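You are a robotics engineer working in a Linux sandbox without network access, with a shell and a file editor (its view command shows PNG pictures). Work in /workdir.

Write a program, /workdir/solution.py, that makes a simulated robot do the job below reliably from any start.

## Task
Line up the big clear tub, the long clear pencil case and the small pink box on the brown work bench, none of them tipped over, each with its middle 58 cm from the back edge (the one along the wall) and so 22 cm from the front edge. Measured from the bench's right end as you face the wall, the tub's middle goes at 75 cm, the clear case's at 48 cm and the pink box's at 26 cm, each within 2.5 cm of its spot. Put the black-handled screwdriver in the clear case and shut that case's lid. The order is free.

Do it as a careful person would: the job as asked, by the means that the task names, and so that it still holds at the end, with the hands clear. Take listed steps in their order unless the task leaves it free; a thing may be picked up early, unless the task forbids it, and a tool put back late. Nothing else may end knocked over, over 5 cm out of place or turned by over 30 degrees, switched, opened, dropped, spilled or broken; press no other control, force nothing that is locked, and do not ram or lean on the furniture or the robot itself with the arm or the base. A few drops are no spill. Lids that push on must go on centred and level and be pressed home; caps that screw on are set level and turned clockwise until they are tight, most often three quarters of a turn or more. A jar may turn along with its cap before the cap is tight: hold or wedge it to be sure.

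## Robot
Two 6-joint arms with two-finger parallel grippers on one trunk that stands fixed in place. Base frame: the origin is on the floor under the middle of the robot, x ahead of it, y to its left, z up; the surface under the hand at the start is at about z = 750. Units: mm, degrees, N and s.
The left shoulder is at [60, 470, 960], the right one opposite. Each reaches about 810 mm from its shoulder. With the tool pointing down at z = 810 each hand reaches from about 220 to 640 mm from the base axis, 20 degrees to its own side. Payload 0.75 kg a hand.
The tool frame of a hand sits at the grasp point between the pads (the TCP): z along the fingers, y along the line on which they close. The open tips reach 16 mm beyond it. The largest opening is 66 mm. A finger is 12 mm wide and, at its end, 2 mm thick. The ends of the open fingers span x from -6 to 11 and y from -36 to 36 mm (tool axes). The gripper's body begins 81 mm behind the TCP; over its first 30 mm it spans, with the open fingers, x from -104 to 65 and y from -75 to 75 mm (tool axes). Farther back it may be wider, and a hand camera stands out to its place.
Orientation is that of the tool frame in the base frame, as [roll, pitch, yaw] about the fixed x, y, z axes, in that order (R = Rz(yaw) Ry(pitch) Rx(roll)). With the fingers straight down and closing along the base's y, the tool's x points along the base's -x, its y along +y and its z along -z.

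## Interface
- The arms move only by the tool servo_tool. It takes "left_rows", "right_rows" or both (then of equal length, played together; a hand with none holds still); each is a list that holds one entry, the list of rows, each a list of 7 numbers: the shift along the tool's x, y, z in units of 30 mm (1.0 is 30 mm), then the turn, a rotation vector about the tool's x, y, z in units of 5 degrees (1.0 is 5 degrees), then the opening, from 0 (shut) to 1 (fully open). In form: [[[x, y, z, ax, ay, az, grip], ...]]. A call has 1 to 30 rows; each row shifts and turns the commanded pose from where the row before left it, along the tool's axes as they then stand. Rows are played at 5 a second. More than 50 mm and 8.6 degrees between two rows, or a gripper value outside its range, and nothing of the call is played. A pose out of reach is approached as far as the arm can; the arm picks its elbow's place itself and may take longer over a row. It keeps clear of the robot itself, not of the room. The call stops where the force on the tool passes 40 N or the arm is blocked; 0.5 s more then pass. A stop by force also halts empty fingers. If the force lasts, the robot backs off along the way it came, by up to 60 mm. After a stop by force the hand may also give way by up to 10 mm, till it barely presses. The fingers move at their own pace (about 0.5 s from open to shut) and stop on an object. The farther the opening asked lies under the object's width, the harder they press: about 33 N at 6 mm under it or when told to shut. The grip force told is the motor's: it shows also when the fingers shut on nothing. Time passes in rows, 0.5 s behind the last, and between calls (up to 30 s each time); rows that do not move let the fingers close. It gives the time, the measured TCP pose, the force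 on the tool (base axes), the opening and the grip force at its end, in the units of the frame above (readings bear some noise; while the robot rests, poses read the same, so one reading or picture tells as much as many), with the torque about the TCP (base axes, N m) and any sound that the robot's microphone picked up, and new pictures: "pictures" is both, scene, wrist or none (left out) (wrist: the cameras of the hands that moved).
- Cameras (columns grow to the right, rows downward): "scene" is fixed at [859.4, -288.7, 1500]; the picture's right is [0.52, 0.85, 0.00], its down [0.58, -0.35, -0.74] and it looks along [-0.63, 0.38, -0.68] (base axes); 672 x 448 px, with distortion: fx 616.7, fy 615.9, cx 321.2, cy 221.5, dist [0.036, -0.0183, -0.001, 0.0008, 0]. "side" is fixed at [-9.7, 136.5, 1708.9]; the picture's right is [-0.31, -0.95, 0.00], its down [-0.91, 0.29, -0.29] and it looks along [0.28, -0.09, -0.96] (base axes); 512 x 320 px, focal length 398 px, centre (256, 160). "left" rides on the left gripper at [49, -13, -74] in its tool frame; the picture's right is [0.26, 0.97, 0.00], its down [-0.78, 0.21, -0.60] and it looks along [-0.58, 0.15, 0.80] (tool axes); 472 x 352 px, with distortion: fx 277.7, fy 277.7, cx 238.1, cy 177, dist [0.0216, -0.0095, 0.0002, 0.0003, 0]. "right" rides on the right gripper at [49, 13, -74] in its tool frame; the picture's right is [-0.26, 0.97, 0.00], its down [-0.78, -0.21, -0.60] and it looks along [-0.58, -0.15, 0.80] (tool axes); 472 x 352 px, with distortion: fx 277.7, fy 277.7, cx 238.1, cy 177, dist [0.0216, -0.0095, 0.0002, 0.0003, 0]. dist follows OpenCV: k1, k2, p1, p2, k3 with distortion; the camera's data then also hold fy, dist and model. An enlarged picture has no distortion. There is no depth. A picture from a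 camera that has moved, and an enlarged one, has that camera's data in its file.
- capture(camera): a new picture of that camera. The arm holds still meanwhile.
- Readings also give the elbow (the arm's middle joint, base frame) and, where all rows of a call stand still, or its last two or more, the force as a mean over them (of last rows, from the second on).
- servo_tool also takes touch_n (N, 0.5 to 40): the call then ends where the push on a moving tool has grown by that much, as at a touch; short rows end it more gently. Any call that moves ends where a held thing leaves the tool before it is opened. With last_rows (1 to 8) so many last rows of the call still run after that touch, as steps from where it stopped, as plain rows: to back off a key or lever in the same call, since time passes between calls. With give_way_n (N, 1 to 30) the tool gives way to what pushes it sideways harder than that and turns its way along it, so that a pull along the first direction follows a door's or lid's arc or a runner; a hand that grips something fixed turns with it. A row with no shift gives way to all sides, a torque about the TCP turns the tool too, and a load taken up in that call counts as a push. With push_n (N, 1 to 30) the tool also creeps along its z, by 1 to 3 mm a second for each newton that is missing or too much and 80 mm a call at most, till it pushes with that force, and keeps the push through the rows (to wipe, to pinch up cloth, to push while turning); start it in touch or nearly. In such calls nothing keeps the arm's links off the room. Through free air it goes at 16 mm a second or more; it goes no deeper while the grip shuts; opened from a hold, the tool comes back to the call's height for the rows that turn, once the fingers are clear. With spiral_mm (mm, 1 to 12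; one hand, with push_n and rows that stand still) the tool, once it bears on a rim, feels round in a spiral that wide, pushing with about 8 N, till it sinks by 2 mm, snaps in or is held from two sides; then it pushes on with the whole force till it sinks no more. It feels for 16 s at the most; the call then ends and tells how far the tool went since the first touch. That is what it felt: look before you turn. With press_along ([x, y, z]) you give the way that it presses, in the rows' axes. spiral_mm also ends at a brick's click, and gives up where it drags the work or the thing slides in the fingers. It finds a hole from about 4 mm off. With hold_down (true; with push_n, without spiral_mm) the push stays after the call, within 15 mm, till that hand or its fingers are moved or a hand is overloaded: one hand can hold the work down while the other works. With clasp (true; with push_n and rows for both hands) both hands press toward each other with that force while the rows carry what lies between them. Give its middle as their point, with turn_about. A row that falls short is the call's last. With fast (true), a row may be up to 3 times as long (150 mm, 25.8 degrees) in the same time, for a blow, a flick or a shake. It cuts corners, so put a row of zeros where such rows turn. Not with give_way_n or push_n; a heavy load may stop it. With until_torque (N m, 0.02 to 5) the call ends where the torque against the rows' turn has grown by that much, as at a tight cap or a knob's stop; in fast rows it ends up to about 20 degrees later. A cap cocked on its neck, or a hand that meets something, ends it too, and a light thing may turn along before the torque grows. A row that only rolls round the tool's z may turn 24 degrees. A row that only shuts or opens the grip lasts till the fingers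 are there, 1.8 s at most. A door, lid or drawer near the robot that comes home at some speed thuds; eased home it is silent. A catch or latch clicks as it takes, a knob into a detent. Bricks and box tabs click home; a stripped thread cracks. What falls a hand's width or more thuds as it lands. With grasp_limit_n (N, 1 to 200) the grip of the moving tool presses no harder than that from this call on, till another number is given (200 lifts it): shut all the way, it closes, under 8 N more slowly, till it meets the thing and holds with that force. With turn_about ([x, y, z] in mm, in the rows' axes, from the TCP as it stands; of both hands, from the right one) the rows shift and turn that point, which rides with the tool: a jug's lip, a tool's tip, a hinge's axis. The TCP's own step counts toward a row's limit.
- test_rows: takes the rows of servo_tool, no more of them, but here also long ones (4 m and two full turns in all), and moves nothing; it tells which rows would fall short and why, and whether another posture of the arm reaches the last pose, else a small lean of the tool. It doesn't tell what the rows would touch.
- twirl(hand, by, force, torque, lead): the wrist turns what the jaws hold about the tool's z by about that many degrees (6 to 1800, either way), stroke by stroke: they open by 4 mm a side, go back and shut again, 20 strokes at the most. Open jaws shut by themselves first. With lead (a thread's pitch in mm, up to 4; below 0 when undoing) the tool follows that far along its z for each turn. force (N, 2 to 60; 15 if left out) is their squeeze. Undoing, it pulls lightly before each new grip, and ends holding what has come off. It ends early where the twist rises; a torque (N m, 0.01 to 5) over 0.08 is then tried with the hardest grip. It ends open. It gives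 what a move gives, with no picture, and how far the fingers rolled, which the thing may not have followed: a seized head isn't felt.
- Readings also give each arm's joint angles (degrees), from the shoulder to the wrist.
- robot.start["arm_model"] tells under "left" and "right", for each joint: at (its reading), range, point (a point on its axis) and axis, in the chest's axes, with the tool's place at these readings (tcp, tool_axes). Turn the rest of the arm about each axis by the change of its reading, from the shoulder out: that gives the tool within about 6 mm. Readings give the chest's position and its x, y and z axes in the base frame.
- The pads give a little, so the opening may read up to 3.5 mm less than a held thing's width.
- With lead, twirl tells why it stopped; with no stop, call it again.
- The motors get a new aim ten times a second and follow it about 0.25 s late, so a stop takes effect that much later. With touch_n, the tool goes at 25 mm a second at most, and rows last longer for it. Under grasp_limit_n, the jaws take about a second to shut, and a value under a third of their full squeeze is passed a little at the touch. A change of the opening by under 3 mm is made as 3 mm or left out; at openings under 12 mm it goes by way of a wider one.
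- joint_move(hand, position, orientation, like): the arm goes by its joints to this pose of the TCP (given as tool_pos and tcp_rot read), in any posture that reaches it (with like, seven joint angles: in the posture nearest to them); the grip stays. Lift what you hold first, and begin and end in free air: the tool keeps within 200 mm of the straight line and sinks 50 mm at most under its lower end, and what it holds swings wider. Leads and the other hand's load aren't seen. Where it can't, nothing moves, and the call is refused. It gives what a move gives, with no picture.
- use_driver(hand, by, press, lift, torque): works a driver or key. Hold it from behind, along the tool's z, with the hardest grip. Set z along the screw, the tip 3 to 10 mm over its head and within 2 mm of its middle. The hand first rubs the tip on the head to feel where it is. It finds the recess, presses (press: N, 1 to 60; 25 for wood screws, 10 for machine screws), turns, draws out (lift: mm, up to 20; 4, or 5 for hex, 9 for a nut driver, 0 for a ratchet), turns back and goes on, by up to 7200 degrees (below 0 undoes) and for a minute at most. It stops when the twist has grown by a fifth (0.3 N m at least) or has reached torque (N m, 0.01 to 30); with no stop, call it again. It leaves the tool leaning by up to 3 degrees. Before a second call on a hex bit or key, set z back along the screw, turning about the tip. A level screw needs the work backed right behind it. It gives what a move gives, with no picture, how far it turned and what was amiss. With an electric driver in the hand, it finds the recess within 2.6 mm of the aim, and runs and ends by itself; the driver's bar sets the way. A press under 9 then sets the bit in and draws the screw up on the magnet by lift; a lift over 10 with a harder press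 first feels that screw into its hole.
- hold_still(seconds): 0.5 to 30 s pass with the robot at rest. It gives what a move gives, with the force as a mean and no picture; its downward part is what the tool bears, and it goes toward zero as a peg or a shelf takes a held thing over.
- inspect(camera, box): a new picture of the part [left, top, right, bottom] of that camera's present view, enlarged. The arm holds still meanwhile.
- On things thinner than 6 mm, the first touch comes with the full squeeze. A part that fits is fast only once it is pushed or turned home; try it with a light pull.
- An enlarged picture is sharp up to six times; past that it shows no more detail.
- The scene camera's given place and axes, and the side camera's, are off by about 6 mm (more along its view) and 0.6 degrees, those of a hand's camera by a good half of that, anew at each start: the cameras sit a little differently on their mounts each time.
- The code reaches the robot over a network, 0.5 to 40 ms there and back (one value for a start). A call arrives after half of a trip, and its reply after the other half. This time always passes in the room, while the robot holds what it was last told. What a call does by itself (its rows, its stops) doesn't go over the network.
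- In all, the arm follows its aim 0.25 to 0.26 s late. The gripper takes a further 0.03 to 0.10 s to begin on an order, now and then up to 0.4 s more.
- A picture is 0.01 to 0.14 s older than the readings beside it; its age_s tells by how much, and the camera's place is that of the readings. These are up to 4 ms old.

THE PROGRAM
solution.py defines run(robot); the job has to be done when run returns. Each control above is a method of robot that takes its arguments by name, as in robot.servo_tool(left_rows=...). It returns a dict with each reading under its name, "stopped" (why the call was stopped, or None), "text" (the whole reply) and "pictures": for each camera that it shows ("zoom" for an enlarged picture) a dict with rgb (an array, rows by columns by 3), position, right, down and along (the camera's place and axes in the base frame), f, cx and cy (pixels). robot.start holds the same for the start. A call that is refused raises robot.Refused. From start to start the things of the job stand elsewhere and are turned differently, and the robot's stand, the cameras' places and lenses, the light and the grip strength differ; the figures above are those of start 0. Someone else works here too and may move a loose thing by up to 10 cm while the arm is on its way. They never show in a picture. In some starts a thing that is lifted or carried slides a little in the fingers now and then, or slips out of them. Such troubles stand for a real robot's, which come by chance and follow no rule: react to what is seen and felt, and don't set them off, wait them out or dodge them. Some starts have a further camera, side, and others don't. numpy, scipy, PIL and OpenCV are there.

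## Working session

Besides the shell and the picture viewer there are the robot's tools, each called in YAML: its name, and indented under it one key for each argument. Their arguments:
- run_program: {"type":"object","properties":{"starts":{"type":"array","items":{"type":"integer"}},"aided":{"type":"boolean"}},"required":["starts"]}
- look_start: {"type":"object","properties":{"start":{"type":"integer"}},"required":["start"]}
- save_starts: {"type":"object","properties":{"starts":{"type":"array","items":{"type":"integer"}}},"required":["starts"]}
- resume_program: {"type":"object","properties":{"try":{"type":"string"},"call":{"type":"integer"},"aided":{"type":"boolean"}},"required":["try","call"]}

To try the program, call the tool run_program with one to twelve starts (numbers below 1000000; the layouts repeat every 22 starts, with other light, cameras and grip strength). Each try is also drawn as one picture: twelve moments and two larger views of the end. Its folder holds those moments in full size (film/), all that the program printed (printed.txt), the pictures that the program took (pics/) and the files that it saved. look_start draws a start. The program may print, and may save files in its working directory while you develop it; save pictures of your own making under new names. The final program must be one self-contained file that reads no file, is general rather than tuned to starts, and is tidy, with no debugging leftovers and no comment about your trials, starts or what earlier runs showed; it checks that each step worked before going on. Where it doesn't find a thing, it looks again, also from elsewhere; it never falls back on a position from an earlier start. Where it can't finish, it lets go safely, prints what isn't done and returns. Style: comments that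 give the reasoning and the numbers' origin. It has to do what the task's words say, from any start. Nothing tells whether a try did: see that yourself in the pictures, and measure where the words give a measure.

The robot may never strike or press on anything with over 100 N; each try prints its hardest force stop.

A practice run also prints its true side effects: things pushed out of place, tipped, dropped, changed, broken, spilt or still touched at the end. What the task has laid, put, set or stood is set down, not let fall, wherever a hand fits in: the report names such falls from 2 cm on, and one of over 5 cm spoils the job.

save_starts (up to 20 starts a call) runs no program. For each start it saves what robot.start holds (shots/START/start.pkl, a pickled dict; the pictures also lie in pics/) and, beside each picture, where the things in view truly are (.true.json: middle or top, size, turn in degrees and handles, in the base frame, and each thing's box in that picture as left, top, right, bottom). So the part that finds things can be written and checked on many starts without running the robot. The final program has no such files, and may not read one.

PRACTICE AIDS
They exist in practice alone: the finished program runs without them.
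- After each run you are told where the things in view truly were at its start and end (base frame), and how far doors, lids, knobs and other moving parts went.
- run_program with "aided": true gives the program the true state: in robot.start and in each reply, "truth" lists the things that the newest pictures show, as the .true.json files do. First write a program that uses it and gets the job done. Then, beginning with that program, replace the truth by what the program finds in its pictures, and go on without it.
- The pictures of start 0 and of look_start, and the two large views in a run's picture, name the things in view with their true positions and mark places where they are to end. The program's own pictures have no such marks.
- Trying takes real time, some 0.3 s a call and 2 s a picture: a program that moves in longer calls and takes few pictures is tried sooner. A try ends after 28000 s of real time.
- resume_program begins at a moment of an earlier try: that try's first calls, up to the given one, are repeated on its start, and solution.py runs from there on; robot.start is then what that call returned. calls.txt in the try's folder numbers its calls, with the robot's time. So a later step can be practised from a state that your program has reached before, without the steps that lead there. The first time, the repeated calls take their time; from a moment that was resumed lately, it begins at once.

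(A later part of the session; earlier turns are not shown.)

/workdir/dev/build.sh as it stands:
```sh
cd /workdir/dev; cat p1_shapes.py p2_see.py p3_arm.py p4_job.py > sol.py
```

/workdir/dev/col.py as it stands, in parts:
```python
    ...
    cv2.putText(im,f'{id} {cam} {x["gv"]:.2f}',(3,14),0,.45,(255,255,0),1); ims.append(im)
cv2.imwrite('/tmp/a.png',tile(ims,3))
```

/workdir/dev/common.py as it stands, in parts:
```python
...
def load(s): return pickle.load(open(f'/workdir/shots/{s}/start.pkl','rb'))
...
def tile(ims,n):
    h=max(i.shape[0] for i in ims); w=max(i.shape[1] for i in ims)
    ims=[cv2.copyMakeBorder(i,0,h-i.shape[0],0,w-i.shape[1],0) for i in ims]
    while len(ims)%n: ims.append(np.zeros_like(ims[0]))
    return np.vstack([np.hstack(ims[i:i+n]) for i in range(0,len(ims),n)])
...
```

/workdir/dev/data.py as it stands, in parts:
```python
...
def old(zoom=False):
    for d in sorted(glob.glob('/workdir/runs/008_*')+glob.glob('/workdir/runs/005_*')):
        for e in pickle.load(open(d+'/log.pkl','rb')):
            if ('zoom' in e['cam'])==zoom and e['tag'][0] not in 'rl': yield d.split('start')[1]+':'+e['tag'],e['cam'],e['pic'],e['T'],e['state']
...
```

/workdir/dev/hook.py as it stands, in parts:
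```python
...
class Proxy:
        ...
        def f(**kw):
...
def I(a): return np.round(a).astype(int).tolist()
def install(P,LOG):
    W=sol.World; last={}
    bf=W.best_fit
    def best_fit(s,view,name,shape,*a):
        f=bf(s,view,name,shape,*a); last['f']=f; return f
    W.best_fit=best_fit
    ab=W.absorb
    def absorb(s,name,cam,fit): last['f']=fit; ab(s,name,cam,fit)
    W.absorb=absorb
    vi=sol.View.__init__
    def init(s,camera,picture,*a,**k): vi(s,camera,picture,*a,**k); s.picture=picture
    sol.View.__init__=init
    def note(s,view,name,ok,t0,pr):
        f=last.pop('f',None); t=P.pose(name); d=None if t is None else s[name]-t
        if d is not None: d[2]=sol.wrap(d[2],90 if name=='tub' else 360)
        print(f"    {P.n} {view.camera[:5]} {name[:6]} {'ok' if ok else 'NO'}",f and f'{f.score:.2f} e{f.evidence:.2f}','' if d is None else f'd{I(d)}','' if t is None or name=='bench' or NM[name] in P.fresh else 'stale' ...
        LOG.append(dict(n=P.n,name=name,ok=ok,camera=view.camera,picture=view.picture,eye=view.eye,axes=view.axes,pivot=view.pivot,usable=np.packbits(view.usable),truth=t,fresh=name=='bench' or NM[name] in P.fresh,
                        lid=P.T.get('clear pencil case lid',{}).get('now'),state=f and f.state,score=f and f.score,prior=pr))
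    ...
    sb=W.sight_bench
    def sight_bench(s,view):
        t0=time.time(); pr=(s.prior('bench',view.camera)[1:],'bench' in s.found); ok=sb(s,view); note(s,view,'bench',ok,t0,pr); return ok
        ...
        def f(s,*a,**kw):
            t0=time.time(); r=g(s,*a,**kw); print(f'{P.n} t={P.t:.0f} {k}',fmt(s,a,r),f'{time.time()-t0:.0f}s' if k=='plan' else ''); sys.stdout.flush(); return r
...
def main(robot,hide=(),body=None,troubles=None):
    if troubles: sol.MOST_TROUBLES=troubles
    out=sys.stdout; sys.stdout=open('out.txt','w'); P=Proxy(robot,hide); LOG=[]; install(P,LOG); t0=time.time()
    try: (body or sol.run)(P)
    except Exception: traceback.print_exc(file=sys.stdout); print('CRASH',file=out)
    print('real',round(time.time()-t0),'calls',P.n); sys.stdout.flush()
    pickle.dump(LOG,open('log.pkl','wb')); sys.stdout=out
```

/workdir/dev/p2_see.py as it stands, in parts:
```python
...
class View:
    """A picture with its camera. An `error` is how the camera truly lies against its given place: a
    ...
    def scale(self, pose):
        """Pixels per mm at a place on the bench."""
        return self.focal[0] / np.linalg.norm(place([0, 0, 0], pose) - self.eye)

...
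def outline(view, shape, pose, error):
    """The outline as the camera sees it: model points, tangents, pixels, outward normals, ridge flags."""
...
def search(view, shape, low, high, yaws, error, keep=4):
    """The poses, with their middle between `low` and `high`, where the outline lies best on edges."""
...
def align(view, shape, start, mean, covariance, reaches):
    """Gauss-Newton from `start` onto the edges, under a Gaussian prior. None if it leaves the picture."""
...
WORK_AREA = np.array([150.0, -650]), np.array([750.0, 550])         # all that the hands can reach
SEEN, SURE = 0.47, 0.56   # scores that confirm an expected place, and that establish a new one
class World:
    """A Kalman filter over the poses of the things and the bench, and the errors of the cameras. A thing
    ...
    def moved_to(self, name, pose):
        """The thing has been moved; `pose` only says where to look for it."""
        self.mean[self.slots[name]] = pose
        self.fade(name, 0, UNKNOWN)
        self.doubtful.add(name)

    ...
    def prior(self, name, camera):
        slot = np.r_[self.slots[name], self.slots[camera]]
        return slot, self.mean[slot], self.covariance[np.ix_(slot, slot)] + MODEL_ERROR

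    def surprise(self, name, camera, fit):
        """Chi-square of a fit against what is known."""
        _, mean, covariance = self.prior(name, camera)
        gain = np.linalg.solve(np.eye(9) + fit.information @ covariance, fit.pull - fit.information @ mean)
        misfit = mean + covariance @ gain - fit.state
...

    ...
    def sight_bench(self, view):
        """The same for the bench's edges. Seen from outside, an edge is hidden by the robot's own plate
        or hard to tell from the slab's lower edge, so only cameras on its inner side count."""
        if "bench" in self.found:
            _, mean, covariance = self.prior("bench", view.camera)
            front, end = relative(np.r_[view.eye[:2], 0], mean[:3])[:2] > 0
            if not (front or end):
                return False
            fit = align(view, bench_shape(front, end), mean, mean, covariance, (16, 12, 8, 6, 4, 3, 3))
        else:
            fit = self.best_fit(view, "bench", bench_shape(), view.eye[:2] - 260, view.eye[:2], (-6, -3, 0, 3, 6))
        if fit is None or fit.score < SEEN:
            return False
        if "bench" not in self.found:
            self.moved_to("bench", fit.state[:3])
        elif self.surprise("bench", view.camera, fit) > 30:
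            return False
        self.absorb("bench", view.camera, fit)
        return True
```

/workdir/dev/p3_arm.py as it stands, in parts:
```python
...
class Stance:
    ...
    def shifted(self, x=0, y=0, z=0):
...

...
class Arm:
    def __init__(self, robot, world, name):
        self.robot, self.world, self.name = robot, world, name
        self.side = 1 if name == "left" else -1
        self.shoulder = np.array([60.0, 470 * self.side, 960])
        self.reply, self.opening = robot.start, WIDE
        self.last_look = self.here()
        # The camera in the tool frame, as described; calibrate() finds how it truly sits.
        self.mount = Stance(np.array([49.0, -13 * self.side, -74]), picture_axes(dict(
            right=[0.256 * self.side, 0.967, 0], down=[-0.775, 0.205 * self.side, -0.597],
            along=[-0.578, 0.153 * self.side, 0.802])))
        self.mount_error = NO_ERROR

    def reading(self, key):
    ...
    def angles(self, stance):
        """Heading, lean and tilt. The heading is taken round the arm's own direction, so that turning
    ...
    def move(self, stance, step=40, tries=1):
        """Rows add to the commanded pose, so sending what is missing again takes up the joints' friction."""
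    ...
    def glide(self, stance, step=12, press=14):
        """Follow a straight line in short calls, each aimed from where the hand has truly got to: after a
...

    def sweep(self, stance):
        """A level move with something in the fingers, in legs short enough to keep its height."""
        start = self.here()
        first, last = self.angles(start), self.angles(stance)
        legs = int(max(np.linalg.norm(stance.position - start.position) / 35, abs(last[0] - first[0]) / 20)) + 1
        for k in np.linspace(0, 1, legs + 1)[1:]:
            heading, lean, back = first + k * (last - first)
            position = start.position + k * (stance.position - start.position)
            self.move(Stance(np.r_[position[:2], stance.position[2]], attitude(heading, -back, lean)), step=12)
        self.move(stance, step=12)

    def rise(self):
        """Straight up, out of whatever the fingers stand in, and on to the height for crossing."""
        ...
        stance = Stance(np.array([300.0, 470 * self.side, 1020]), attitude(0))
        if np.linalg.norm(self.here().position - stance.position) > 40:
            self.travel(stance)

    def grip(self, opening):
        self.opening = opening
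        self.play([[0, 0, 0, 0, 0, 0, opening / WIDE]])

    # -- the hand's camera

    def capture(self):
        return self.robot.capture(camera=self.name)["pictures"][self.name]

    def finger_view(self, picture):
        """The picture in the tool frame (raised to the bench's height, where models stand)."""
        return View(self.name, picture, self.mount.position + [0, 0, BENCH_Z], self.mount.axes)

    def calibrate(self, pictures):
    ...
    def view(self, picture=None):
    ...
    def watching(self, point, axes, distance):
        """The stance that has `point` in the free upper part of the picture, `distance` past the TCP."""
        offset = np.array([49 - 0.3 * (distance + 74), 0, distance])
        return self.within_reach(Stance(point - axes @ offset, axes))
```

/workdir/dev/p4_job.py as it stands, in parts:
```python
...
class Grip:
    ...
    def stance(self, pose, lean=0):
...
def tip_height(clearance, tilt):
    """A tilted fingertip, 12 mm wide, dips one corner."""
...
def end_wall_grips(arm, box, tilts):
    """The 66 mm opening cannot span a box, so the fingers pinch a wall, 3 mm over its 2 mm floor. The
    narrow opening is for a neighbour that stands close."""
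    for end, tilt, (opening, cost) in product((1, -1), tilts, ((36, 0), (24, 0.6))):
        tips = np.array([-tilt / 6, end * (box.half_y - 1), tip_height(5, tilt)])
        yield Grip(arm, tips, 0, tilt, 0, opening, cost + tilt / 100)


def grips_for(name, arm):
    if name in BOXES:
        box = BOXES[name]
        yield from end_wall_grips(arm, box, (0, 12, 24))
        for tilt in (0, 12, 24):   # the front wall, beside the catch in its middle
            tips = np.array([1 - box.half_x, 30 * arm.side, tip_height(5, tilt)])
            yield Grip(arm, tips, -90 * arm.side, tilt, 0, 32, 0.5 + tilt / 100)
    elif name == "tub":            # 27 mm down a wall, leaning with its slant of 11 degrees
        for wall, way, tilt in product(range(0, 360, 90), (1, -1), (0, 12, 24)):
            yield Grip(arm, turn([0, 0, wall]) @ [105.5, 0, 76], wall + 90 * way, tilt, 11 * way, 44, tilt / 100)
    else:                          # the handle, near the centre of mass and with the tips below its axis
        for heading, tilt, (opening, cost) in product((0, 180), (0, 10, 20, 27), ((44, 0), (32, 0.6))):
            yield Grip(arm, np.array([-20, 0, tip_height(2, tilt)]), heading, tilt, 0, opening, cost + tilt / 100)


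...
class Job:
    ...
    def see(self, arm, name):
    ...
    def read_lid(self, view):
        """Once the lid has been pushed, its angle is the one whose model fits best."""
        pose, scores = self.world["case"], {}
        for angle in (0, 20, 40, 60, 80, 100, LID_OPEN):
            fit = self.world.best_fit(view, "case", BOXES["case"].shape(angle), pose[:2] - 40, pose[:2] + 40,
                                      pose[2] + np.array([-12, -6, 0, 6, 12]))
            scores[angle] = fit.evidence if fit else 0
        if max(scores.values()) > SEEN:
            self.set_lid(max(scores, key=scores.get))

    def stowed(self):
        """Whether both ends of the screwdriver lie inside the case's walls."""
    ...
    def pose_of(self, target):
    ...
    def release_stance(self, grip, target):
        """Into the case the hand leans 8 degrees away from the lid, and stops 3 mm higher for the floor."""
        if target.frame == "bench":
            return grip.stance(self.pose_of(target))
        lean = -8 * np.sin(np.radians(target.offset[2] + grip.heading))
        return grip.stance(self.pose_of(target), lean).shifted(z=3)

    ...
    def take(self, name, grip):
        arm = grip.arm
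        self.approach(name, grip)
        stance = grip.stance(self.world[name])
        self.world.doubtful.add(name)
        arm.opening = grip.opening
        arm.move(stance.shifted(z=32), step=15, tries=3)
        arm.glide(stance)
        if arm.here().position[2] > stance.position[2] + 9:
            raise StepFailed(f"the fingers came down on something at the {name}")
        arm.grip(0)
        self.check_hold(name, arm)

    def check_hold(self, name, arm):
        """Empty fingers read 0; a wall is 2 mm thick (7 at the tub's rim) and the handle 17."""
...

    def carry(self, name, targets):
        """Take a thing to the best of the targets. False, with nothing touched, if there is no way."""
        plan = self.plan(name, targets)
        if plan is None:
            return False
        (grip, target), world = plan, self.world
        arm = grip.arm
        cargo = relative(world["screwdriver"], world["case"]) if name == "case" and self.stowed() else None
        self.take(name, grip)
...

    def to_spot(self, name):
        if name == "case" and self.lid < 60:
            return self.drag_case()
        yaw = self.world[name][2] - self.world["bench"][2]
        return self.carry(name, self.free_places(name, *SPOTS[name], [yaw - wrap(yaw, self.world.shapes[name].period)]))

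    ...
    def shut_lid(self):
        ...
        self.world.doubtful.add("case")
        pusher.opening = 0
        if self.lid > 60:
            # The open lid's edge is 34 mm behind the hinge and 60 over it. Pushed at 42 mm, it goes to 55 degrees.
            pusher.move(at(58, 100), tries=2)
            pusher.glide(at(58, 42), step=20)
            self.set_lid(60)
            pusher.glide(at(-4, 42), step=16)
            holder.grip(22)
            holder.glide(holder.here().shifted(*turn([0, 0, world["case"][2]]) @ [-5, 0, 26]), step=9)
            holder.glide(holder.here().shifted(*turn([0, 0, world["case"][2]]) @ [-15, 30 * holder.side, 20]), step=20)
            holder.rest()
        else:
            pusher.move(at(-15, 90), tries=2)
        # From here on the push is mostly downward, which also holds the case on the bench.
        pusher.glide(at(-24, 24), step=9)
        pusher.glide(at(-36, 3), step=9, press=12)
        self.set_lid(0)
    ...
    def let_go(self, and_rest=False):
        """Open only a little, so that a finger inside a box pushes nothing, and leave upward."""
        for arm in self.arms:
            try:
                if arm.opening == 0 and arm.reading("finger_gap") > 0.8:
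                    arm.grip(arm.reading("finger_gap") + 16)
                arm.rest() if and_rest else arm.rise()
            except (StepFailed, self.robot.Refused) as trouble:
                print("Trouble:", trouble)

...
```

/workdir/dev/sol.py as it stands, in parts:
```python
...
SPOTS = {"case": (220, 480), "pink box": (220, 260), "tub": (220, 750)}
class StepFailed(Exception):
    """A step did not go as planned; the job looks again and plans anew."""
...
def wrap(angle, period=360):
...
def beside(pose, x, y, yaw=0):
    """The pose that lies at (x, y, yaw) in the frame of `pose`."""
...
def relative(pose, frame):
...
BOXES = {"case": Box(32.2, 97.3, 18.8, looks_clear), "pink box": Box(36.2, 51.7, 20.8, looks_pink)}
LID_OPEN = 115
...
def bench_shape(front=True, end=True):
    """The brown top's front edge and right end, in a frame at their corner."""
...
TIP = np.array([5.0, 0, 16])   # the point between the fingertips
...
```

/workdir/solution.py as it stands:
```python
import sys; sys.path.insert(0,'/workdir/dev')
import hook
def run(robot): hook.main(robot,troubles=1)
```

```bash
cd /workdir && python - <<'E'
p='dev/p3_arm.py'; s=open(p).read()
s=s.replace('''    def sweep(self, stance):''','''    def skim(self, stance):
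        """Feel for the surface at the stance and stop about a millimetre over it. Vision gives the height
        only to 3 mm, and fingertips that rest on something stick to it when they shut."""
        self.glide(stance.shifted(z=7))
        free, stalls = self.reading("contact_force")[2], 0
        for _ in range(10):
            height = self.here().position[2]
            if stalls >= 2 or height < stance.position[2] - 7:
                break
            self.move(stance.shifted(z=height - stance.position[2] - 3))
            stalled = self.here().position[2] > height - 1.2
            stalls = (stalls + 1 + (self.reading("contact_force")[2] > max(free, 5) + 5)) * stalled
        touch = self.here().position[2]
        for _ in range(16):   # the first steps up only unload the joints
            if self.here().position[2] > touch + 0.7:
                break
            self.move(self.here().shifted(z=2.5))

    def sweep(self, stance):''')
open(p,'w').write(s)
p='dev/p4_job.py'; s=open(p).read()
s=s.replace('''so the fingers pinch a wall, 3 mm over its 2 mm floor. The''','''so the fingers pinch a wall, 4 mm over its 2 mm floor. The''').replace('tip_height(5, tilt)','tip_height(6, tilt)')
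s=s.replace('np.array([-20, 0, tip_height(2, tilt)])','np.array([-20, 0, tip_height(0, tilt)])')
s=s.replace('''        arm.glide(stance)
        if arm.here().position[2] > stance.position[2] + 9:
            raise StepFailed(f"the fingers came down on something at the {name}")
        arm.grip(0)
''','''        arm.skim(stance) if name == "screwdriver" else arm.glide(stance)
        short = arm.here().position[2] - stance.position[2]
        if short > 11:
            raise StepFailed(f"the fingers came down on something at the {name}")
        grip.tips = grip.tips + [0, 0, short]
        arm.grip(0)
''')
a=s.index('    def carry(self, name, targets):'); b=s.index('    def to_spot(')
s=s[:a]+'''    def bring(self, name, grip, target):
        """With the thing in the fingers: off the bench, over to the target and down."""
        world, arm = self.world, grip.arm
        route = self.route(name, grip, target)
        if route is None:
            raise StepFailed(f"the way for the {name} is blocked")
        lift, poses = route
        arm.glide(grip.stance(world[name]).shifted(z=lift), step=10)
        for pose in poses[:-1]:
            self.check_hold(name, arm)
            arm.sweep(grip.stance(pose).shifted(z=lift))
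        self.check_hold(name, arm)
        arm.sweep(self.release_stance(grip, target).shifted(z=lift))
        if target.frame == "case":   # it may have been moved meanwhile, and the hand's error has changed
            before = self.pose_of(target)
            if not self.see(arm, "case") or np.abs(self.pose_of(target) - before).max() > 20:
                world.doubtful.add("case")
                for pose in [*poses[-2::-1], world[name]]:
                    arm.sweep(grip.stance(pose).shifted(z=lift))
                raise StepFailed("the case is not where it was")
            arm.move(self.release_stance(grip, target).shifted(z=lift - 8), step=12, tries=2)
        self.check_hold(name, arm)
        arm.glide(self.release_stance(grip, target).shifted(z=3 if target.frame == "case" else -1), step=10)

    def carry(self, name, targets):
        """Take a thing to the best of the targets. False, with nothing touched, if there is no way."""
        plan = self.plan(name, targets)
        if plan is None:
            return False
        (grip, target), world = plan, self.world
        arm = grip.arm
        cargo = relative(world["screwdriver"], world["case"]) if name == "case" and self.stowed() else None
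        self.take(name, grip)
        arm.pick_height = arm.here().position[2]
        try:
            self.bring(name, grip, target)
        finally:
            # Wherever the hand has got to is the best place to look for the thing.
            here = arm.here()
            yaw = arm.angles(here)[0] - grip.heading
            world.moved_to(name, beside(np.r_[here.carry(TIP)[:2], yaw], *-grip.tips[:2]))
            if cargo is not None:
                world.moved_to("screwdriver", beside(world["case"], *cargo))
        arm.release()
        arm.rise()
        if target.frame == "case":
            world.doubtful.add("case")
        return True

'''+s[b:]
s=s.replace('''        """Into the case the hand leans 8 degrees away from the lid, and stops 3 mm higher for the floor."""''','''        """Into the case the hand leans 8 degrees away from the lid."""''').replace("return grip.stance(self.pose_of(target), lean).shifted(z=3)","return grip.stance(self.pose_of(target), lean)")
s=s.replace('''        """Open only a little, so that a finger inside a box pushes nothing, and leave upward."""
''','''        """Set down whatever is still held, and leave upward."""
''').replace('''                if arm.opening == 0 and arm.reading("finger_gap") > 0.8:
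                    arm.grip(arm.reading("finger_gap") + 16)
''','''                if arm.opening == 0 and arm.reading("finger_gap") > 0.8:
                    if arm.pick_height:
                        arm.glide(arm.here().shifted(z=arm.pick_height - arm.here().position[2]), step=10)
                    arm.release()
''')
s=s.replace("            holder.grip(22)\n","            holder.release()\n")
open(p,'w').write(s)
p='dev/p3_arm.py'; s=open(p).read()
s=s.replace('''    # -- the hand's camera
''','''    def release(self):
        """Open only a little, so that a finger inside a box pushes nothing."""
        self.pick_height = None
        self.grip(max(22, self.reading("finger_gap") + 11))

    # -- the hand's camera
''')
s=s.replace('''        self.last_look = self.here()
''','''        self.pick_height = None   # of the TCP when it took what it carries
        self.last_look = self.here()
''')
open(p,'w').write(s)
E
sh dev/build.sh; sed -i 's/troubles=1/troubles=3/' solution.py
```

```text
(no output)
```

run_program:
  starts: [7]
  aided: true

```text
start 7: the program ran to its end; ended at 328 s after 296 calls; force stops 0; side effects: none; picture: runs/015_start7/film.png
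truly, at the start (base frame, mm): clear pencil case middle [328.0, -19.0, 760.0], turned -90.0 degrees; work bench top [630.0, 210.0, 750.0], turned -90.0 degrees; screwdriver middle [292.0, 285.0, 758.0], turned 68.0 degrees; clear pencil case top [328.0, -19.0, 752.0], turned -90.0 degrees; clear pencil case lid middle [380.0, -19.0, 799.0], turned to 115.0 degrees (shut 0.0, open 115.0); storage tub middle [557.0, 340.0, 802.0], turned -1.0 degrees; pink box middle [335.0, -313.0, 761.0], turned -90.0 degrees; pink box lid middle [393.0, -313.0, 805.0], turned to 115.0 degrees (shut 0.0, open 115.0); plush flower middle [642.0, -49.0, 768.0]; artificial plant middle [633.0, 84.0, 781.0], turned -129.0 degrees; striped plush pig middle [734.0, -51.0, 776.0]; drive stick middle [762.0, -104.0, 787.0], turned to -0.0 degrees (shut 0.0, open 25.0); radio car middle [790.0, -247.0, 777.0], turned 72.0 degrees
truly, at the end (base frame, mm): clear pencil case middle [446.0, 29.0, 760.0], turned -91.0 degrees; work bench top [630.0, 210.0, 750.0], turned -90.0 degrees; screwdriver middle [447.0, 26.0, 760.0], turned 89.0 degrees; clear pencil case top [446.0, 29.0, 752.0], turned -91.0 degrees; clear pencil case lid middle [444.0, 29.0, 776.0], turned to -0.0 degrees (shut 0.0, open 115.0); storage tub middle [445.0, 302.0, 802.0], turned 0.0 degrees; pink box middle [449.0, -189.0, 761.0], turned -91.0 degrees; pink box lid middle [508.0, -190.0, 805.0], turned to 115.0 degrees (shut 0.0, open 115.0)
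truly, parts that move: clear pencil case lid turns from 0 (shut) to 115 (open) degrees: 115 at the start, -0 to 115 on the way, -0 at the end; pink box lid turns from 0 (shut) to 115 (open) degrees: 115 at the start, 115 to 115 on the way, 115 at the end; drive stick turns from 0 (shut) to 25 (open) degrees: -0 at the start, -0 to -0 on the way, -0 at the end; rear wheels turns from 0 (shut) to 360 (open) degrees: 0 at the start, 0 to 0 on the way, 0 at the end; front wheels turns from 0 (shut) to 360 (open) degrees: 0 at the start, 0 to 0 on the way, 0 at the end
```

```bash
cd /workdir && sed -n '27,$p' runs/015_start7/out.txt | cut -c1-150;  sed -n '/^8[4-9] /,/^20[0-9] /p' runs/015_start7/trace.txt | cut -c1-100 | sed 's/<carry.*//; s/ gap//; s/pos //' | head -120
```

```text
72 t=83 plan ('screwdriver', ('left tips[-20, 0, 1] h180 t10 o44', 'case', [1, 0, 90])) 3s
    75 left screwd ok 0.79 e0.74 d[0, -1, 0]  
    78 left screwd ok 0.73 e0.65 d[0, -1, 0]  
    80 left screwd ok 0.68 e0.62 d[0, -1, 0]  
93 t=107 take ('screwdriver', 'left tips[-20, 0, 7] h180 t10 o44', 'gap', 17.6, 'off', [-4, 3, 0], 'Fz', -4) 
    108 left case ok 0.67 e0.51 d[-1, -3, 0]  
    123 left case ok 0.79 e0.76 d[-1, -3, 0]  
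    125 left screwd ok 0.67 e0.67 d[0, -5, 0]  
    128 left case ok 0.83 e0.72 d[-2, -3, 1]  
    131 left case ok 0.77 e0.56 d[-2, -3, 0]  
    133 left case ok 0.80 e0.58 d[-2, -3, 0]  
139 t=156 take ('case', 'left tips[-4, 96, 7] h0 t24 o36', 'gap', 2.0, 'off', [1, 1, 0], 'Fz', 5) 
    142 right case NO 0.49 e0.48 d[-3, -4, 0]  
Trouble: the case is not where it was
    154 left case ok 0.81 e0.77 d[-2, -4, 0]  
    157 left case ok 0.83 e0.74 d[-3, -4, 0]  
    160 left case ok 0.77 e0.56 d[-3, -4, 0]  
    163 left case ok 0.81 e0.58 d[-3, -4, 0]  
169 t=194 take ('case', 'left tips[-4, 96, 7] h0 t24 o36', 'gap', 2.0, 'off', [-1, 0, 0], 'Fz', 5) 
    172 right case ok 0.72 e0.59 d[-3, -3, 0]  
      [207] heard: thud
215 t=241 shut_lid True 
218 t=246 read_lid (0, -0.0) 
    218 left case ok 0.96 e0.92 d[0, 0, 1]  
220 t=251 plan ('pink box', ('right tips[0, 51, 6] h0 t0 o36', 'bench', [220, 260, 0])) 5s
    223 right pink b ok 0.86 e0.85 d[-2, -1, 0]  
    225 right pink b ok 0.72 e0.68 d[-2, -1, 0]  
    228 right pink b ok 0.84 e0.71 d[-2, -1, 0]  
233 t=265 take ('pink box', 'right tips[0, 51, 5] h0 t0 o36', 'gap', 2.0, 'off', [0, 0, -1], 'Fz', 6) 
    257 right pink b ok 0.82 e0.82 d[-4, 1, 1]  
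259 t=291 plan ('tub', ('left tips[-106, 0, 76] h270 t0 o44', 'bench', [220, 750, 0])) 4s
    261 left tub ok 0.92 e0.71 d[0, -2, 0]  
    264 left tub ok 0.86 e0.62 d[0, -2, 0]  
    267 left tub ok 0.83 e0.61 d[0, -2, 0]  
272 t=304 take ('tub', 'left tips[-106, 0, 76] h270 t0 o44', 'gap', 2.6, 'off', [1, 0, 0], 'Fz', 9) 
    293 left tub ok 0.78 e0.65 d[3, -1, 0]  
    295 scene bench ok 0.71 e0.60 d[-3, -1, 0]  
    295 scene case ok 0.57 e0.57 d[0, 0, 0]  
    295 scene pink b ok 0.68 e0.66 d[0, -1, 0]  
    295 scene tub ok 0.82 e0.82 d[1, -2, 0]  
    296 side bench ok 0.74 e0.74 d[-2, -1, 0]  
    296 side case ok 0.98 e0.98 d[0, -1, 0]  
    296 side pink b ok 0.82 e0.82 d[-1, -1, 0]  
    296 side tub ok 0.89 e0.89 d[0, -2, 0]  
Done.
real 509 calls 296
84 l 1r 2 283 262 770 rot -180 9 67 F 1 1 7 44.0  glide<skim<take
85 l 1r 3 282 261 768 rot -180 9 67 F -3 4 10 43.8  skim<take
86 l 1r 3 283 261 768 rot -180 9 67 F -4 4 23 41.6  skim<take
87 l 1r 2 283 261 768 rot 180 9 67 F -6 4 15 42.0  skim<take
88 l 1r 2 283 261 768 rot 180 9 67 F -1 2 10 42.5  skim<take
89 l 1r 2 282 261 768 rot -180 9 67 F 1 -1 2 43.1  skim<take
90 l 1r 3 282 261 768 rot -180 9 67 F 3 -3 -9 44.2  skim<take
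91 l 1r 3 281 262 768 rot -179 8 67 F 5 -4 -10 44.0  skim<take
92 l 1r 2 280 263 770 rot -179 8 67 F 6 -4 -11 44.0  skim<take
93 l 1r 0 279 264 770 rot -179 8 67 F 4 -1 -4 17.6  grip<take
94 l 2r 10 280 262 780 rot 180 9 66 F 8 -8 -9 17.6  glide<bring
95 l 2r 10 279 264 788 rot -180 9 67 F -2 0 -10 17.6  glide<bring
96 l 2r 10 282 262 799 rot -180 9 67 F -1 1 -11 17.6  glide<bring
97 l 1r 6 285 260 804 rot 180 9 67 F -1 2 -12 17.6  glide<bring
98 l 3r 34 304 230 814 rot 177 9 69 F -8 8 2 17.6  sweep<bring
99 l 3r 33 321 204 803 rot 178 9 72 F -9 9 2 17.6  sweep<bring
100 l 3r 34 337 176 803 rot 177 9 74 F -9 9 2 17.6  sweep<bring
101 l 3r 35 356 147 803 rot 176 9 76 F -9 10 2 17.6  sweep<bring
102 l 3r 34 375 118 802 rot 175 9 78 F -10 11 1 17.6  sweep<bring
103 l 3r 33 391 89 802 rot 174 9 81 F -10 13 3 17.6  sweep<bring
104 l 3r 34 410 60 803 rot 173 9 83 F -11 13 2 17.6  sweep<bring
105 l 3r 33 427 33 803 rot 172 9 85 F -13 16 1 17.6  sweep<bring
106 l 3r 34 447 4 803 rot 172 9 88 F -15 20 2 17.6  sweep<bring
107 l 1r 1 447 4 803 rot 172 9 87 F -5 7 0 17.6  sweep<bring
109 l 1r 4 446 1 796 rot 172 10 88 F 7 -9 2 17.6  bring
110 l 1r 4 445 4 791 rot 172 10 89 F 12 -15 -2 17.6  bring
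111 l 2r 10 449 1 791 rot 171 11 88 F 3 -5 3 17.6  glide<bring
112 l 2r 11 449 2 786 rot 171 11 88 F 0 0 5 17.6  glide<bring
113 l 2r 10 448 4 775 rot 172 10 88 F -13 17 4 17.6  glide<bring
114 l 1r 0 448 4 775 rot 172 10 88 F -5 5 0 28.6  grip<release
115 l 2r 12 446 7 774 rot 172 10 89 F -2 3 -3 28.6  glide<rise
116 l 2r 13 446 6 777 rot 172 10 89 F -5 4 -5 28.6  glide<rise
117 l 2r 12 447 4 787 rot 172 10 89 F 18 -22 -7 28.6  glide<rise
118 l 2r 12 447 4 798 rot 172 11 88 F 10 -11 -6 28.6  glide<rise
119 l 1r 7 447 5 802 rot 172 10 89 F 2 -2 -9 28.6  glide<rise
120 l 1r 3 448 4 807 rot 172 10 88 F -1 1 -8 28.6  glide<rise
121 l 3r 108 447 5 913 rot 172 10 88 F 0 -2 -7 28.6  rise
122 l 11r 62 403 47 933 rot -179 11 155 F 16 -20 0 65.8  travel<find
124 l 1r 3 401 49 933 rot 180 11 154 F 13 -17 -2 65.8  travel<find
126 l 6r 44 366 74 921 rot 178 24 179 F 10 -17 -1 65.8  travel<approach<take
127 l 1r 22 367 73 912 rot 180 25 -180 F 4 -6 3 65.8  travel<approach<take
129 l 5r 106 443 116 860 rot -179 26 180 F 0 0 5 65.8  approach<take<shut_lid
130 l 1r 10 441 121 852 rot -180 26 179 F 0 -3 6 65.8  approach<take<shut_lid
132 l 2r 29 439 122 822 rot 180 25 179 F 1 -2 5 65.8  approach<take<shut_lid
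134 l 1r 13 440 123 809 rot 180 25 179 F -2 2 5 35.6  take<shut_lid
135 l 2r 12 441 122 797 rot 180 25 179 F -1 0 5 35.6  glide<take<shut_lid
136 l 2r 12 442 121 784 rot -179 25 180 F 0 -1 6 35.6  glide<take<shut_lid
137 l 1r 8 439 123 775 rot 180 24 179 F -6 8 6 35.6  glide<take<shut_lid
138 l 1r 3 440 122 775 rot -180 24 179 F -6 5 4 35.6  glide<take<shut_lid
139 l 1r 0 442 122 776 rot -180 25 179 F -2 3 5 2.0  grip<take<shut_lid
140 r 10r 446 404 -54 948 rot 178 29 -169 F -10 -14 -2 66.0  travel<shut_lid
141 r 2r 72 384 -36 889 rot 177 29 -170 F 1 3 6 66.0  travel<shut_lid
143 l 1r 0 441 121 776 rot -180 25 179 F 1 -3 2 22.0  grip<release<let_go
144 l 2r 12 438 123 774 rot 180 24 179 F 3 -3 -6 22.0  glide<rise<let_go
145 l 2r 13 438 124 780 rot 179 24 179 F 0 0 -9 22.0  glide<rise<let_go
146 l 2r 13 442 121 792 rot -180 25 179 F 4 -5 -8 22.0  glide<rise<let_go
147 l 2r 12 441 119 805 rot -179 25 179 F 4 -5 -10 22.0  glide<rise<let_go
148 l 1r 3 441 122 806 rot 180 25 179 F 0 1 -9 22.0  glide<rise<let_go
149 l 3r 111 438 126 916 rot 180 25 179 F 1 1 -8 22.0  rise<let_go
150 r 1r 27 383 -38 892 rot 178 28 -168 F -3 -6 -6 66.0  rise<let_go
151 r 1r 24 382 -38 911 rot 179 27 -168 F 1 -1 -9 66.0  rise<let_go
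152 r 10r 448 282 -464 1004 rot 175 1 178 F 6 0 -5 66.0  travel<rest<alone
153 l 6r 89 399 48 950 rot -180 13 154 F -12 16 -4 65.8  travel<find
155 l 6r 51 367 73 905 rot 178 23 178 F 10 -17 -2 65.8  travel<approach<take
156 l 1r 5 367 74 900 rot 179 24 179 F 10 -18 -3 65.8  travel<approach<take
158 l 5r 101 443 115 874 rot -178 26 -180 F 0 -3 5 65.8  approach<take<shut_lid
159 l 1r 22 444 123 854 rot -179 25 180 F 1 -3 5 65.8  approach<take<shut_lid
161 l 2r 32 442 126 822 rot 180 25 179 F 2 -3 7 65.8  approach<take<shut_lid
162 l 1r 3 441 125 819 rot 180 25 179 F -6 10 3 65.8  approach<take<shut_lid
164 l 1r 10 440 122 808 rot -180 24 179 F -10 10 4 35.9  take<shut_lid
165 l 2r 12 442 121 799 rot -180 25 180 F -3 4 5 35.9  glide<take<shut_lid
166 l 2r 12 442 121 787 rot -180 25 179 F 0 0 6 35.9  glide<take<shut_lid
167 l 2r 10 441 122 779 rot -180 25 179 F 3 -1 6 35.9  glide<take<shut_lid
168 l 1r 2 441 122 776 rot -180 25 179 F -2 2 4 35.9  glide<take<shut_lid
169 l 1r 0 441 122 776 rot -180 25 179 F -1 1 5 2.0  grip<take<shut_lid
170 r 10r 435 397 -55 931 rot 179 28 -168 F -8 -14 -2 66.0  travel<shut_lid
171 r 2r 53 381 -42 889 rot 178 28 -168 F 1 3 5 66.0  travel<shut_lid
173 r 4r 148 526 -37 878 rot 176 26 -168 F -18 -18 -1 0.0  shut_lid
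174 r 1r 8 529 -34 885 rot 175 26 -168 F -20 -21 -2 0.0  shut_lid
175 r 3r 20 531 -32 872 rot 174 26 -169 F 4 4 6 0.0  glide<shut_lid
176 r 3r 20 530 -33 852 rot 175 26 -169 F 2 2 5 0.0  glide<shut_lid
177 r 3r 20 529 -33 832 rot 175 26 -169 F 4 4 5 0.0  glide<shut_lid
178 r 1r 4 530 -32 830 rot 175 27 -168 F 3 2 7 0.0  glide<shut_lid
179 r 1r 3 529 -33 829 rot 175 26 -169 F 1 0 6 0.0  glide<shut_lid
180 r 1r 2 528 -35 828 rot 175 26 -169 F -14 -18 6 0.0  glide<shut_lid
181 r 2r 16 521 -39 826 rot 175 26 -169 F 20 17 8 0.0  glide<shut_lid
182 r 3r 17 510 -40 828 rot 176 26 -169 F 20 12 8 0.0  glide<shut_lid
183 r 3r 17 477 -26 815 rot 176 24 -167 F 10 11 0 0.0  glide<shut_lid
184 r 3r 18 469 -38 816 rot 176 25 -169 F 17 20 -6 0.0  glide<shut_lid
185 r 2r 13 464 -35 825 rot 175 26 -168 F 15 19 -6 0.0  glide<shut_lid
186 r 1r 4 464 -34 826 rot 175 26 -168 F -2 -2 -7 0.0  glide<shut_lid
187 r 1r 4 466 -34 829 rot 175 26 -169 F -2 -3 -8 0.0  glide<shut_lid
188 l 1r 0 440 120 776 rot -180 25 178 F 5 -6 0 22.0  grip<release<shut_lid
189 l 2r 9 437 124 774 rot 179 24 178 F 5 -6 -4 22.0  glide<shut_lid
190 l 2r 10 435 125 773 rot 179 24 178 F 7 -9 -10 22.0  glide<shut_lid
191 l 2r 11 438 122 780 rot 180 25 178 F 2 -4 -9 22.0  glide<shut_lid
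192 l 2r 9 439 118 792 rot -179 26 178 F 11 -10 -9 22.0  glide<shut_lid
193 l 2r 10 434 121 800 rot -180 25 178 F 7 -7 -9 22.0  glide<shut_lid
194 l 1r 2 434 121 802 rot 180 25 178 F 8 -8 -9 22.0  glide<shut_lid
195 l 3r 20 425 133 814 rot 180 25 178 F 10 -13 -7 22.0  glide<shut_lid
196 l 3r 20 419 151 823 rot -180 25 178 F 10 -14 -7 22.0  glide<shut_lid
197 l 3r 94 417 154 912 rot 180 25 178 F 0 0 -8 22.0  rise<travel<rest
198 l 8r 351 302 466 1018 rot -178 1 179 F 4 0 -7 65.6  travel<rest<shut_lid
199 r 2r 9 464 -32 830 rot 175 27 -169 F 12 15 -3 0.0  glide<shut_lid
200 r 2r 9 460 -33 825 rot 175 27 -169 F 12 13 -2 0.0  glide<shut_lid
```

View /workdir/runs/015_start7/film.png

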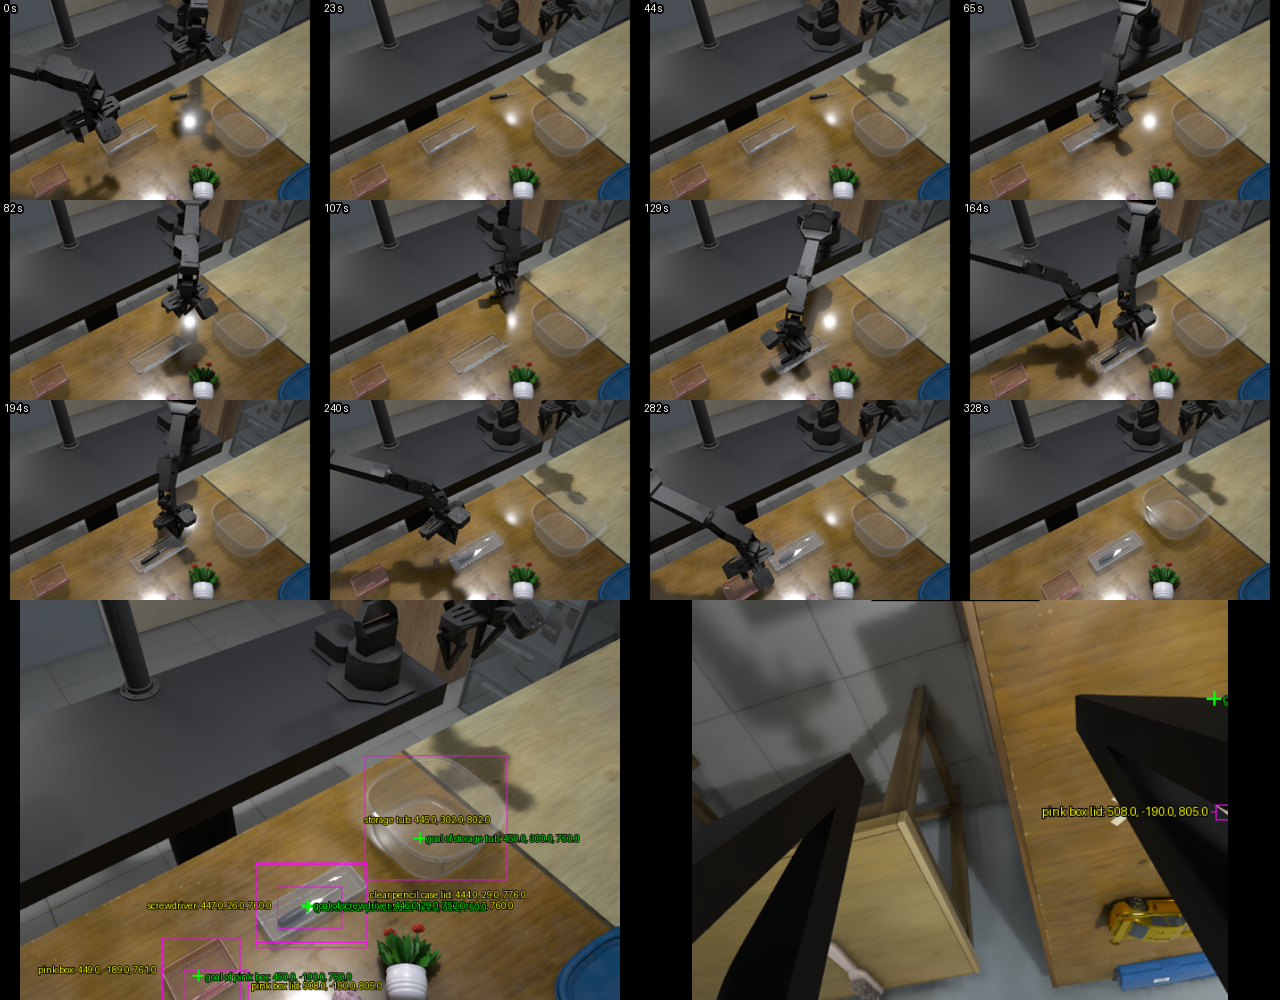

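```bash
cd /workdir/dev && cat > vl.py <<'E'
# view logged sightings: vl.py run n1 n2 ... (or NO)
from data import *
d=glob.glob(f'/workdir/runs/{sys.argv[1]}')[0]; L=pickle.load(open(d+'/log.pkl','rb')); ims=[]; W=sol.World()
for e in L:
    if not(str(e['n']) in sys.argv[2:] or f"{e['n']}{e['name'][0]}" in sys.argv[2:] or('NO' in sys.argv and not e['ok'])): continue
    v=sol.View(e['camera'],e['picture'],e['eye'],e['axes'],e['pivot'])
    im=cv2.convertScaleAbs(e['picture']['rgb'][:,:,::-1].copy(),alpha=1.3)
    u=np.unpackbits(e['usable'])[:v.usable.size].reshape(v.usable.shape).astype(bool); im[~u]=im[~u]//2+np.uint8([50,0,0])
    sh=sol.bench_shape() if e['name']=='bench' else e.get('shape') or W.shapes[e['name']]
    for st,col in((e['prior'][0][0],(0,255,255)),(e['state'],(0,255,0))):
        if st is not None:
            for q in sol.outline(v,sh,st[:3],st[3:])[2]:
                if abs(q).max()<2000: cv2.circle(im,tuple(np.int32(q.round())),1,col,-1)
    cv2.putText(im,f"{e['n']} {e['camera']} {e['name']} {e['ok']} {e['score'] or 0:.2f}",(3,14),0,.5,(255,255,0),1); ims.append(im)
cv2.imwrite('/tmp/a.png',tile(ims[:9],min(3,len(ims))))
E
python - <<'E'
p='/workdir/dev/hook.py'; s=open(p).read()
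s=s.replace("LOG.append(dict(n=P.n,","LOG.append(dict(n=P.n,shape=s.shapes.get(name),")
open(p,'w').write(s)
E
python vl.py '015*' 142 172 108
```

```text
(no output)
```

View /tmp/a.png

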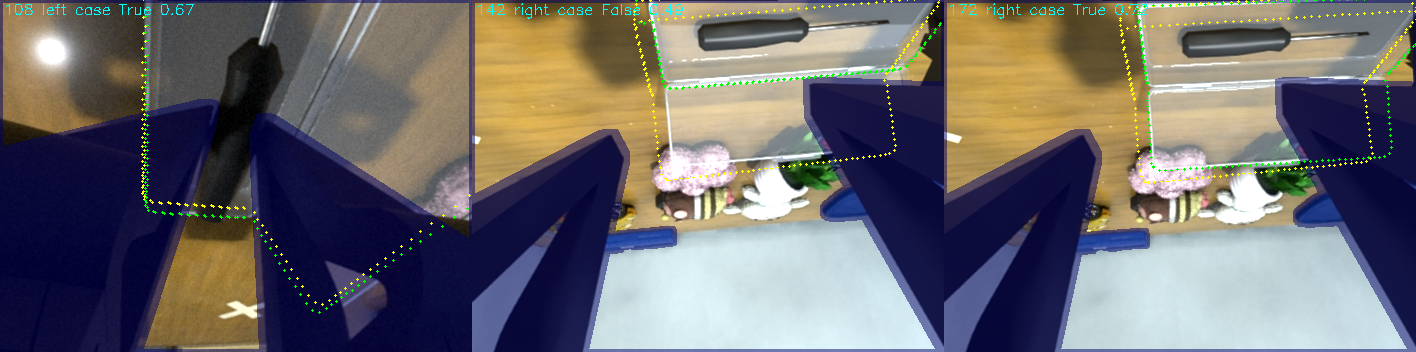

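```bash
cd /workdir && python - <<'E'
p='dev/p2_see.py'; s=open(p).read()
a=s.index('    def best_fit('); b=s.index('    def sight_bench(')
s=s[:a]+'''    def fits(self, view, name, shape, starts):
        """The model aligned from each of the starting poses, with little trust in them."""
        _, mean, covariance = self.prior(name, view.camera)
        loose = block_diag(np.diag([15.0 ** 2, 15 ** 2, 10 ** 2]), covariance[3:, 3:])
        for pose in starts:
            state = np.r_[pose[:2], mean[2] + wrap(pose[2] - mean[2], shape.period), mean[3:]]
            first = np.clip(8 * view.scale(pose), 4, 14)
            fit = align(view, shape, state, state, loose, np.geomspace(first, 3, 8).round().astype(int))
            if fit:
                yield fit

    def starts_near(self, view, name, shape):
        pose = self[name]
        turns = shape.yaw_step * np.arange(-2, 3)
        return [pose] + search(view, shape, pose[:2] - 36, pose[:2] + 36, pose[2] + turns, self[view.camera], 2)

    def sight(self, view, name):
        """Look for a thing in a picture and take in what is seen. True if it is there."""
        shape, pose = self.shapes[name], self[name]
        area, turns, starts = WORK_AREA, np.arange(0, shape.period, shape.yaw_step), []
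        if name in self.found:   # somebody may have pushed it by 10 cm, turning it as well
            area, starts = (pose[:2] - 130, pose[:2] + 130), self.starts_near(view, name, shape)
            if name in BOXES and name not in self.doubtful:
                turns = np.arange(-48, 49, shape.yaw_step)
        starts += search(view, shape, *area, pose[2] + turns, self[view.camera])
        candidates = []
        for fit in self.fits(view, name, shape, starts):
            expected = (name in self.found and np.abs(fit.state[:3] - pose).max() < 30
                        and self.surprise(name, view.camera, fit) < 30)
            on_bench = relative(fit.state[:3], self["bench"])[0] > 5   # the gap before it looks like a handle
            if on_bench and (expected and fit.score > SEEN or fit.evidence > SURE):
                candidates.append((fit.evidence * (1.15 if expected else 1), expected, fit))
        if not candidates:
            return False
        _, expected, fit = max(candidates, key=lambda candidate: candidate[0])
        if not expected:
            self.moved_to(name, fit.state[:3])
        self.absorb(name, view.camera, fit)
        if view.camera in ("left", "right"):
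            self.doubtful.discard(name)
        return True

'''+s[b:]
s=s.replace('''            fit = self.best_fit(view, "bench", bench_shape(), view.eye[:2] - 260, view.eye[:2], (-6, -3, 0, 3, 6))
''','''            shape = bench_shape()
            starts = search(view, shape, view.eye[:2] - 260, view.eye[:2], (-6, -3, 0, 3, 6), self[view.camera])
            fit = max(self.fits(view, "bench", shape, starts), key=lambda fit: fit.evidence, default=None)
''')
open(p,'w').write(s)
p='dev/p4_job.py'; s=open(p).read()
a=s.index('        pose, scores = self.world["case"], {}'); b=s.index('        if max(scores.values())')
s=s[:a]+'''        scores = {}
        for angle in (0, 20, 40, 60, 80, 100, LID_OPEN):
            shape = BOXES["case"].shape(angle)
            fits = self.world.fits(view, "case", shape, self.world.starts_near(view, "case", shape))
            scores[angle] = max((fit.evidence for fit in fits), default=0)
'''+s[b:]
s=s.replace('if max(scores.values()) > SEEN:','if max(scores.values()) > SURE:')
open(p,'w').write(s)
p='dev/p3_arm.py'; s=open(p).read()
s=s.replace('49 - 0.3 * (distance + 74)','49 - 0.36 * (distance + 74)')
open(p,'w').write(s)
p='dev/hook.py'; s=open(p).read()
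a=s.index('    bf=W.best_fit'); b=s.index('    ab=W.absorb')
s=s[:a]+'''    bf=W.fits
    def fits(s,view,name,shape,starts):
        F=list(bf(s,view,name,shape,starts)); last['f']=max(F,key=lambda f:f.evidence,default=None); return F
    W.fits=fits
'''+s[b:]
s=s.replace("    print('real',","""    try:
        b=P.pose('bench'); print('END',{n[:4]:I(P.pose(n)[:2]-b[:2]-sol.SPOTS[n]) for n in sol.SPOTS},'sd',I(sol.relative(P.pose('screwdriver'),P.pose('case'))),'lid',P.T['clear pencil case lid']['now'],P.T['pink box lid']['now'])
    except Exception: pass
    print('real',""")
open(p,'w').write(s)
E
sh dev/build.sh; sed -i 's/troubles=3/troubles=4/' solution.py; cat > dev/sum.sh <<'E'
# summary of a batch: sh dev/sum.sh 016
for d in /workdir/runs/$1_*; do echo "== $(basename $d)"; grep -v -E '^    [0-9]+ .* ok |calibrate|^[0-9]+ t=[0-9]+ take|shut_lid True' $d/out.txt | sed 's/ (the readings.*//; s/ t=[0-9]*//; s/[(),'"'"']//g' | cut -c1-130; done
E
```

```text
(no output)
```

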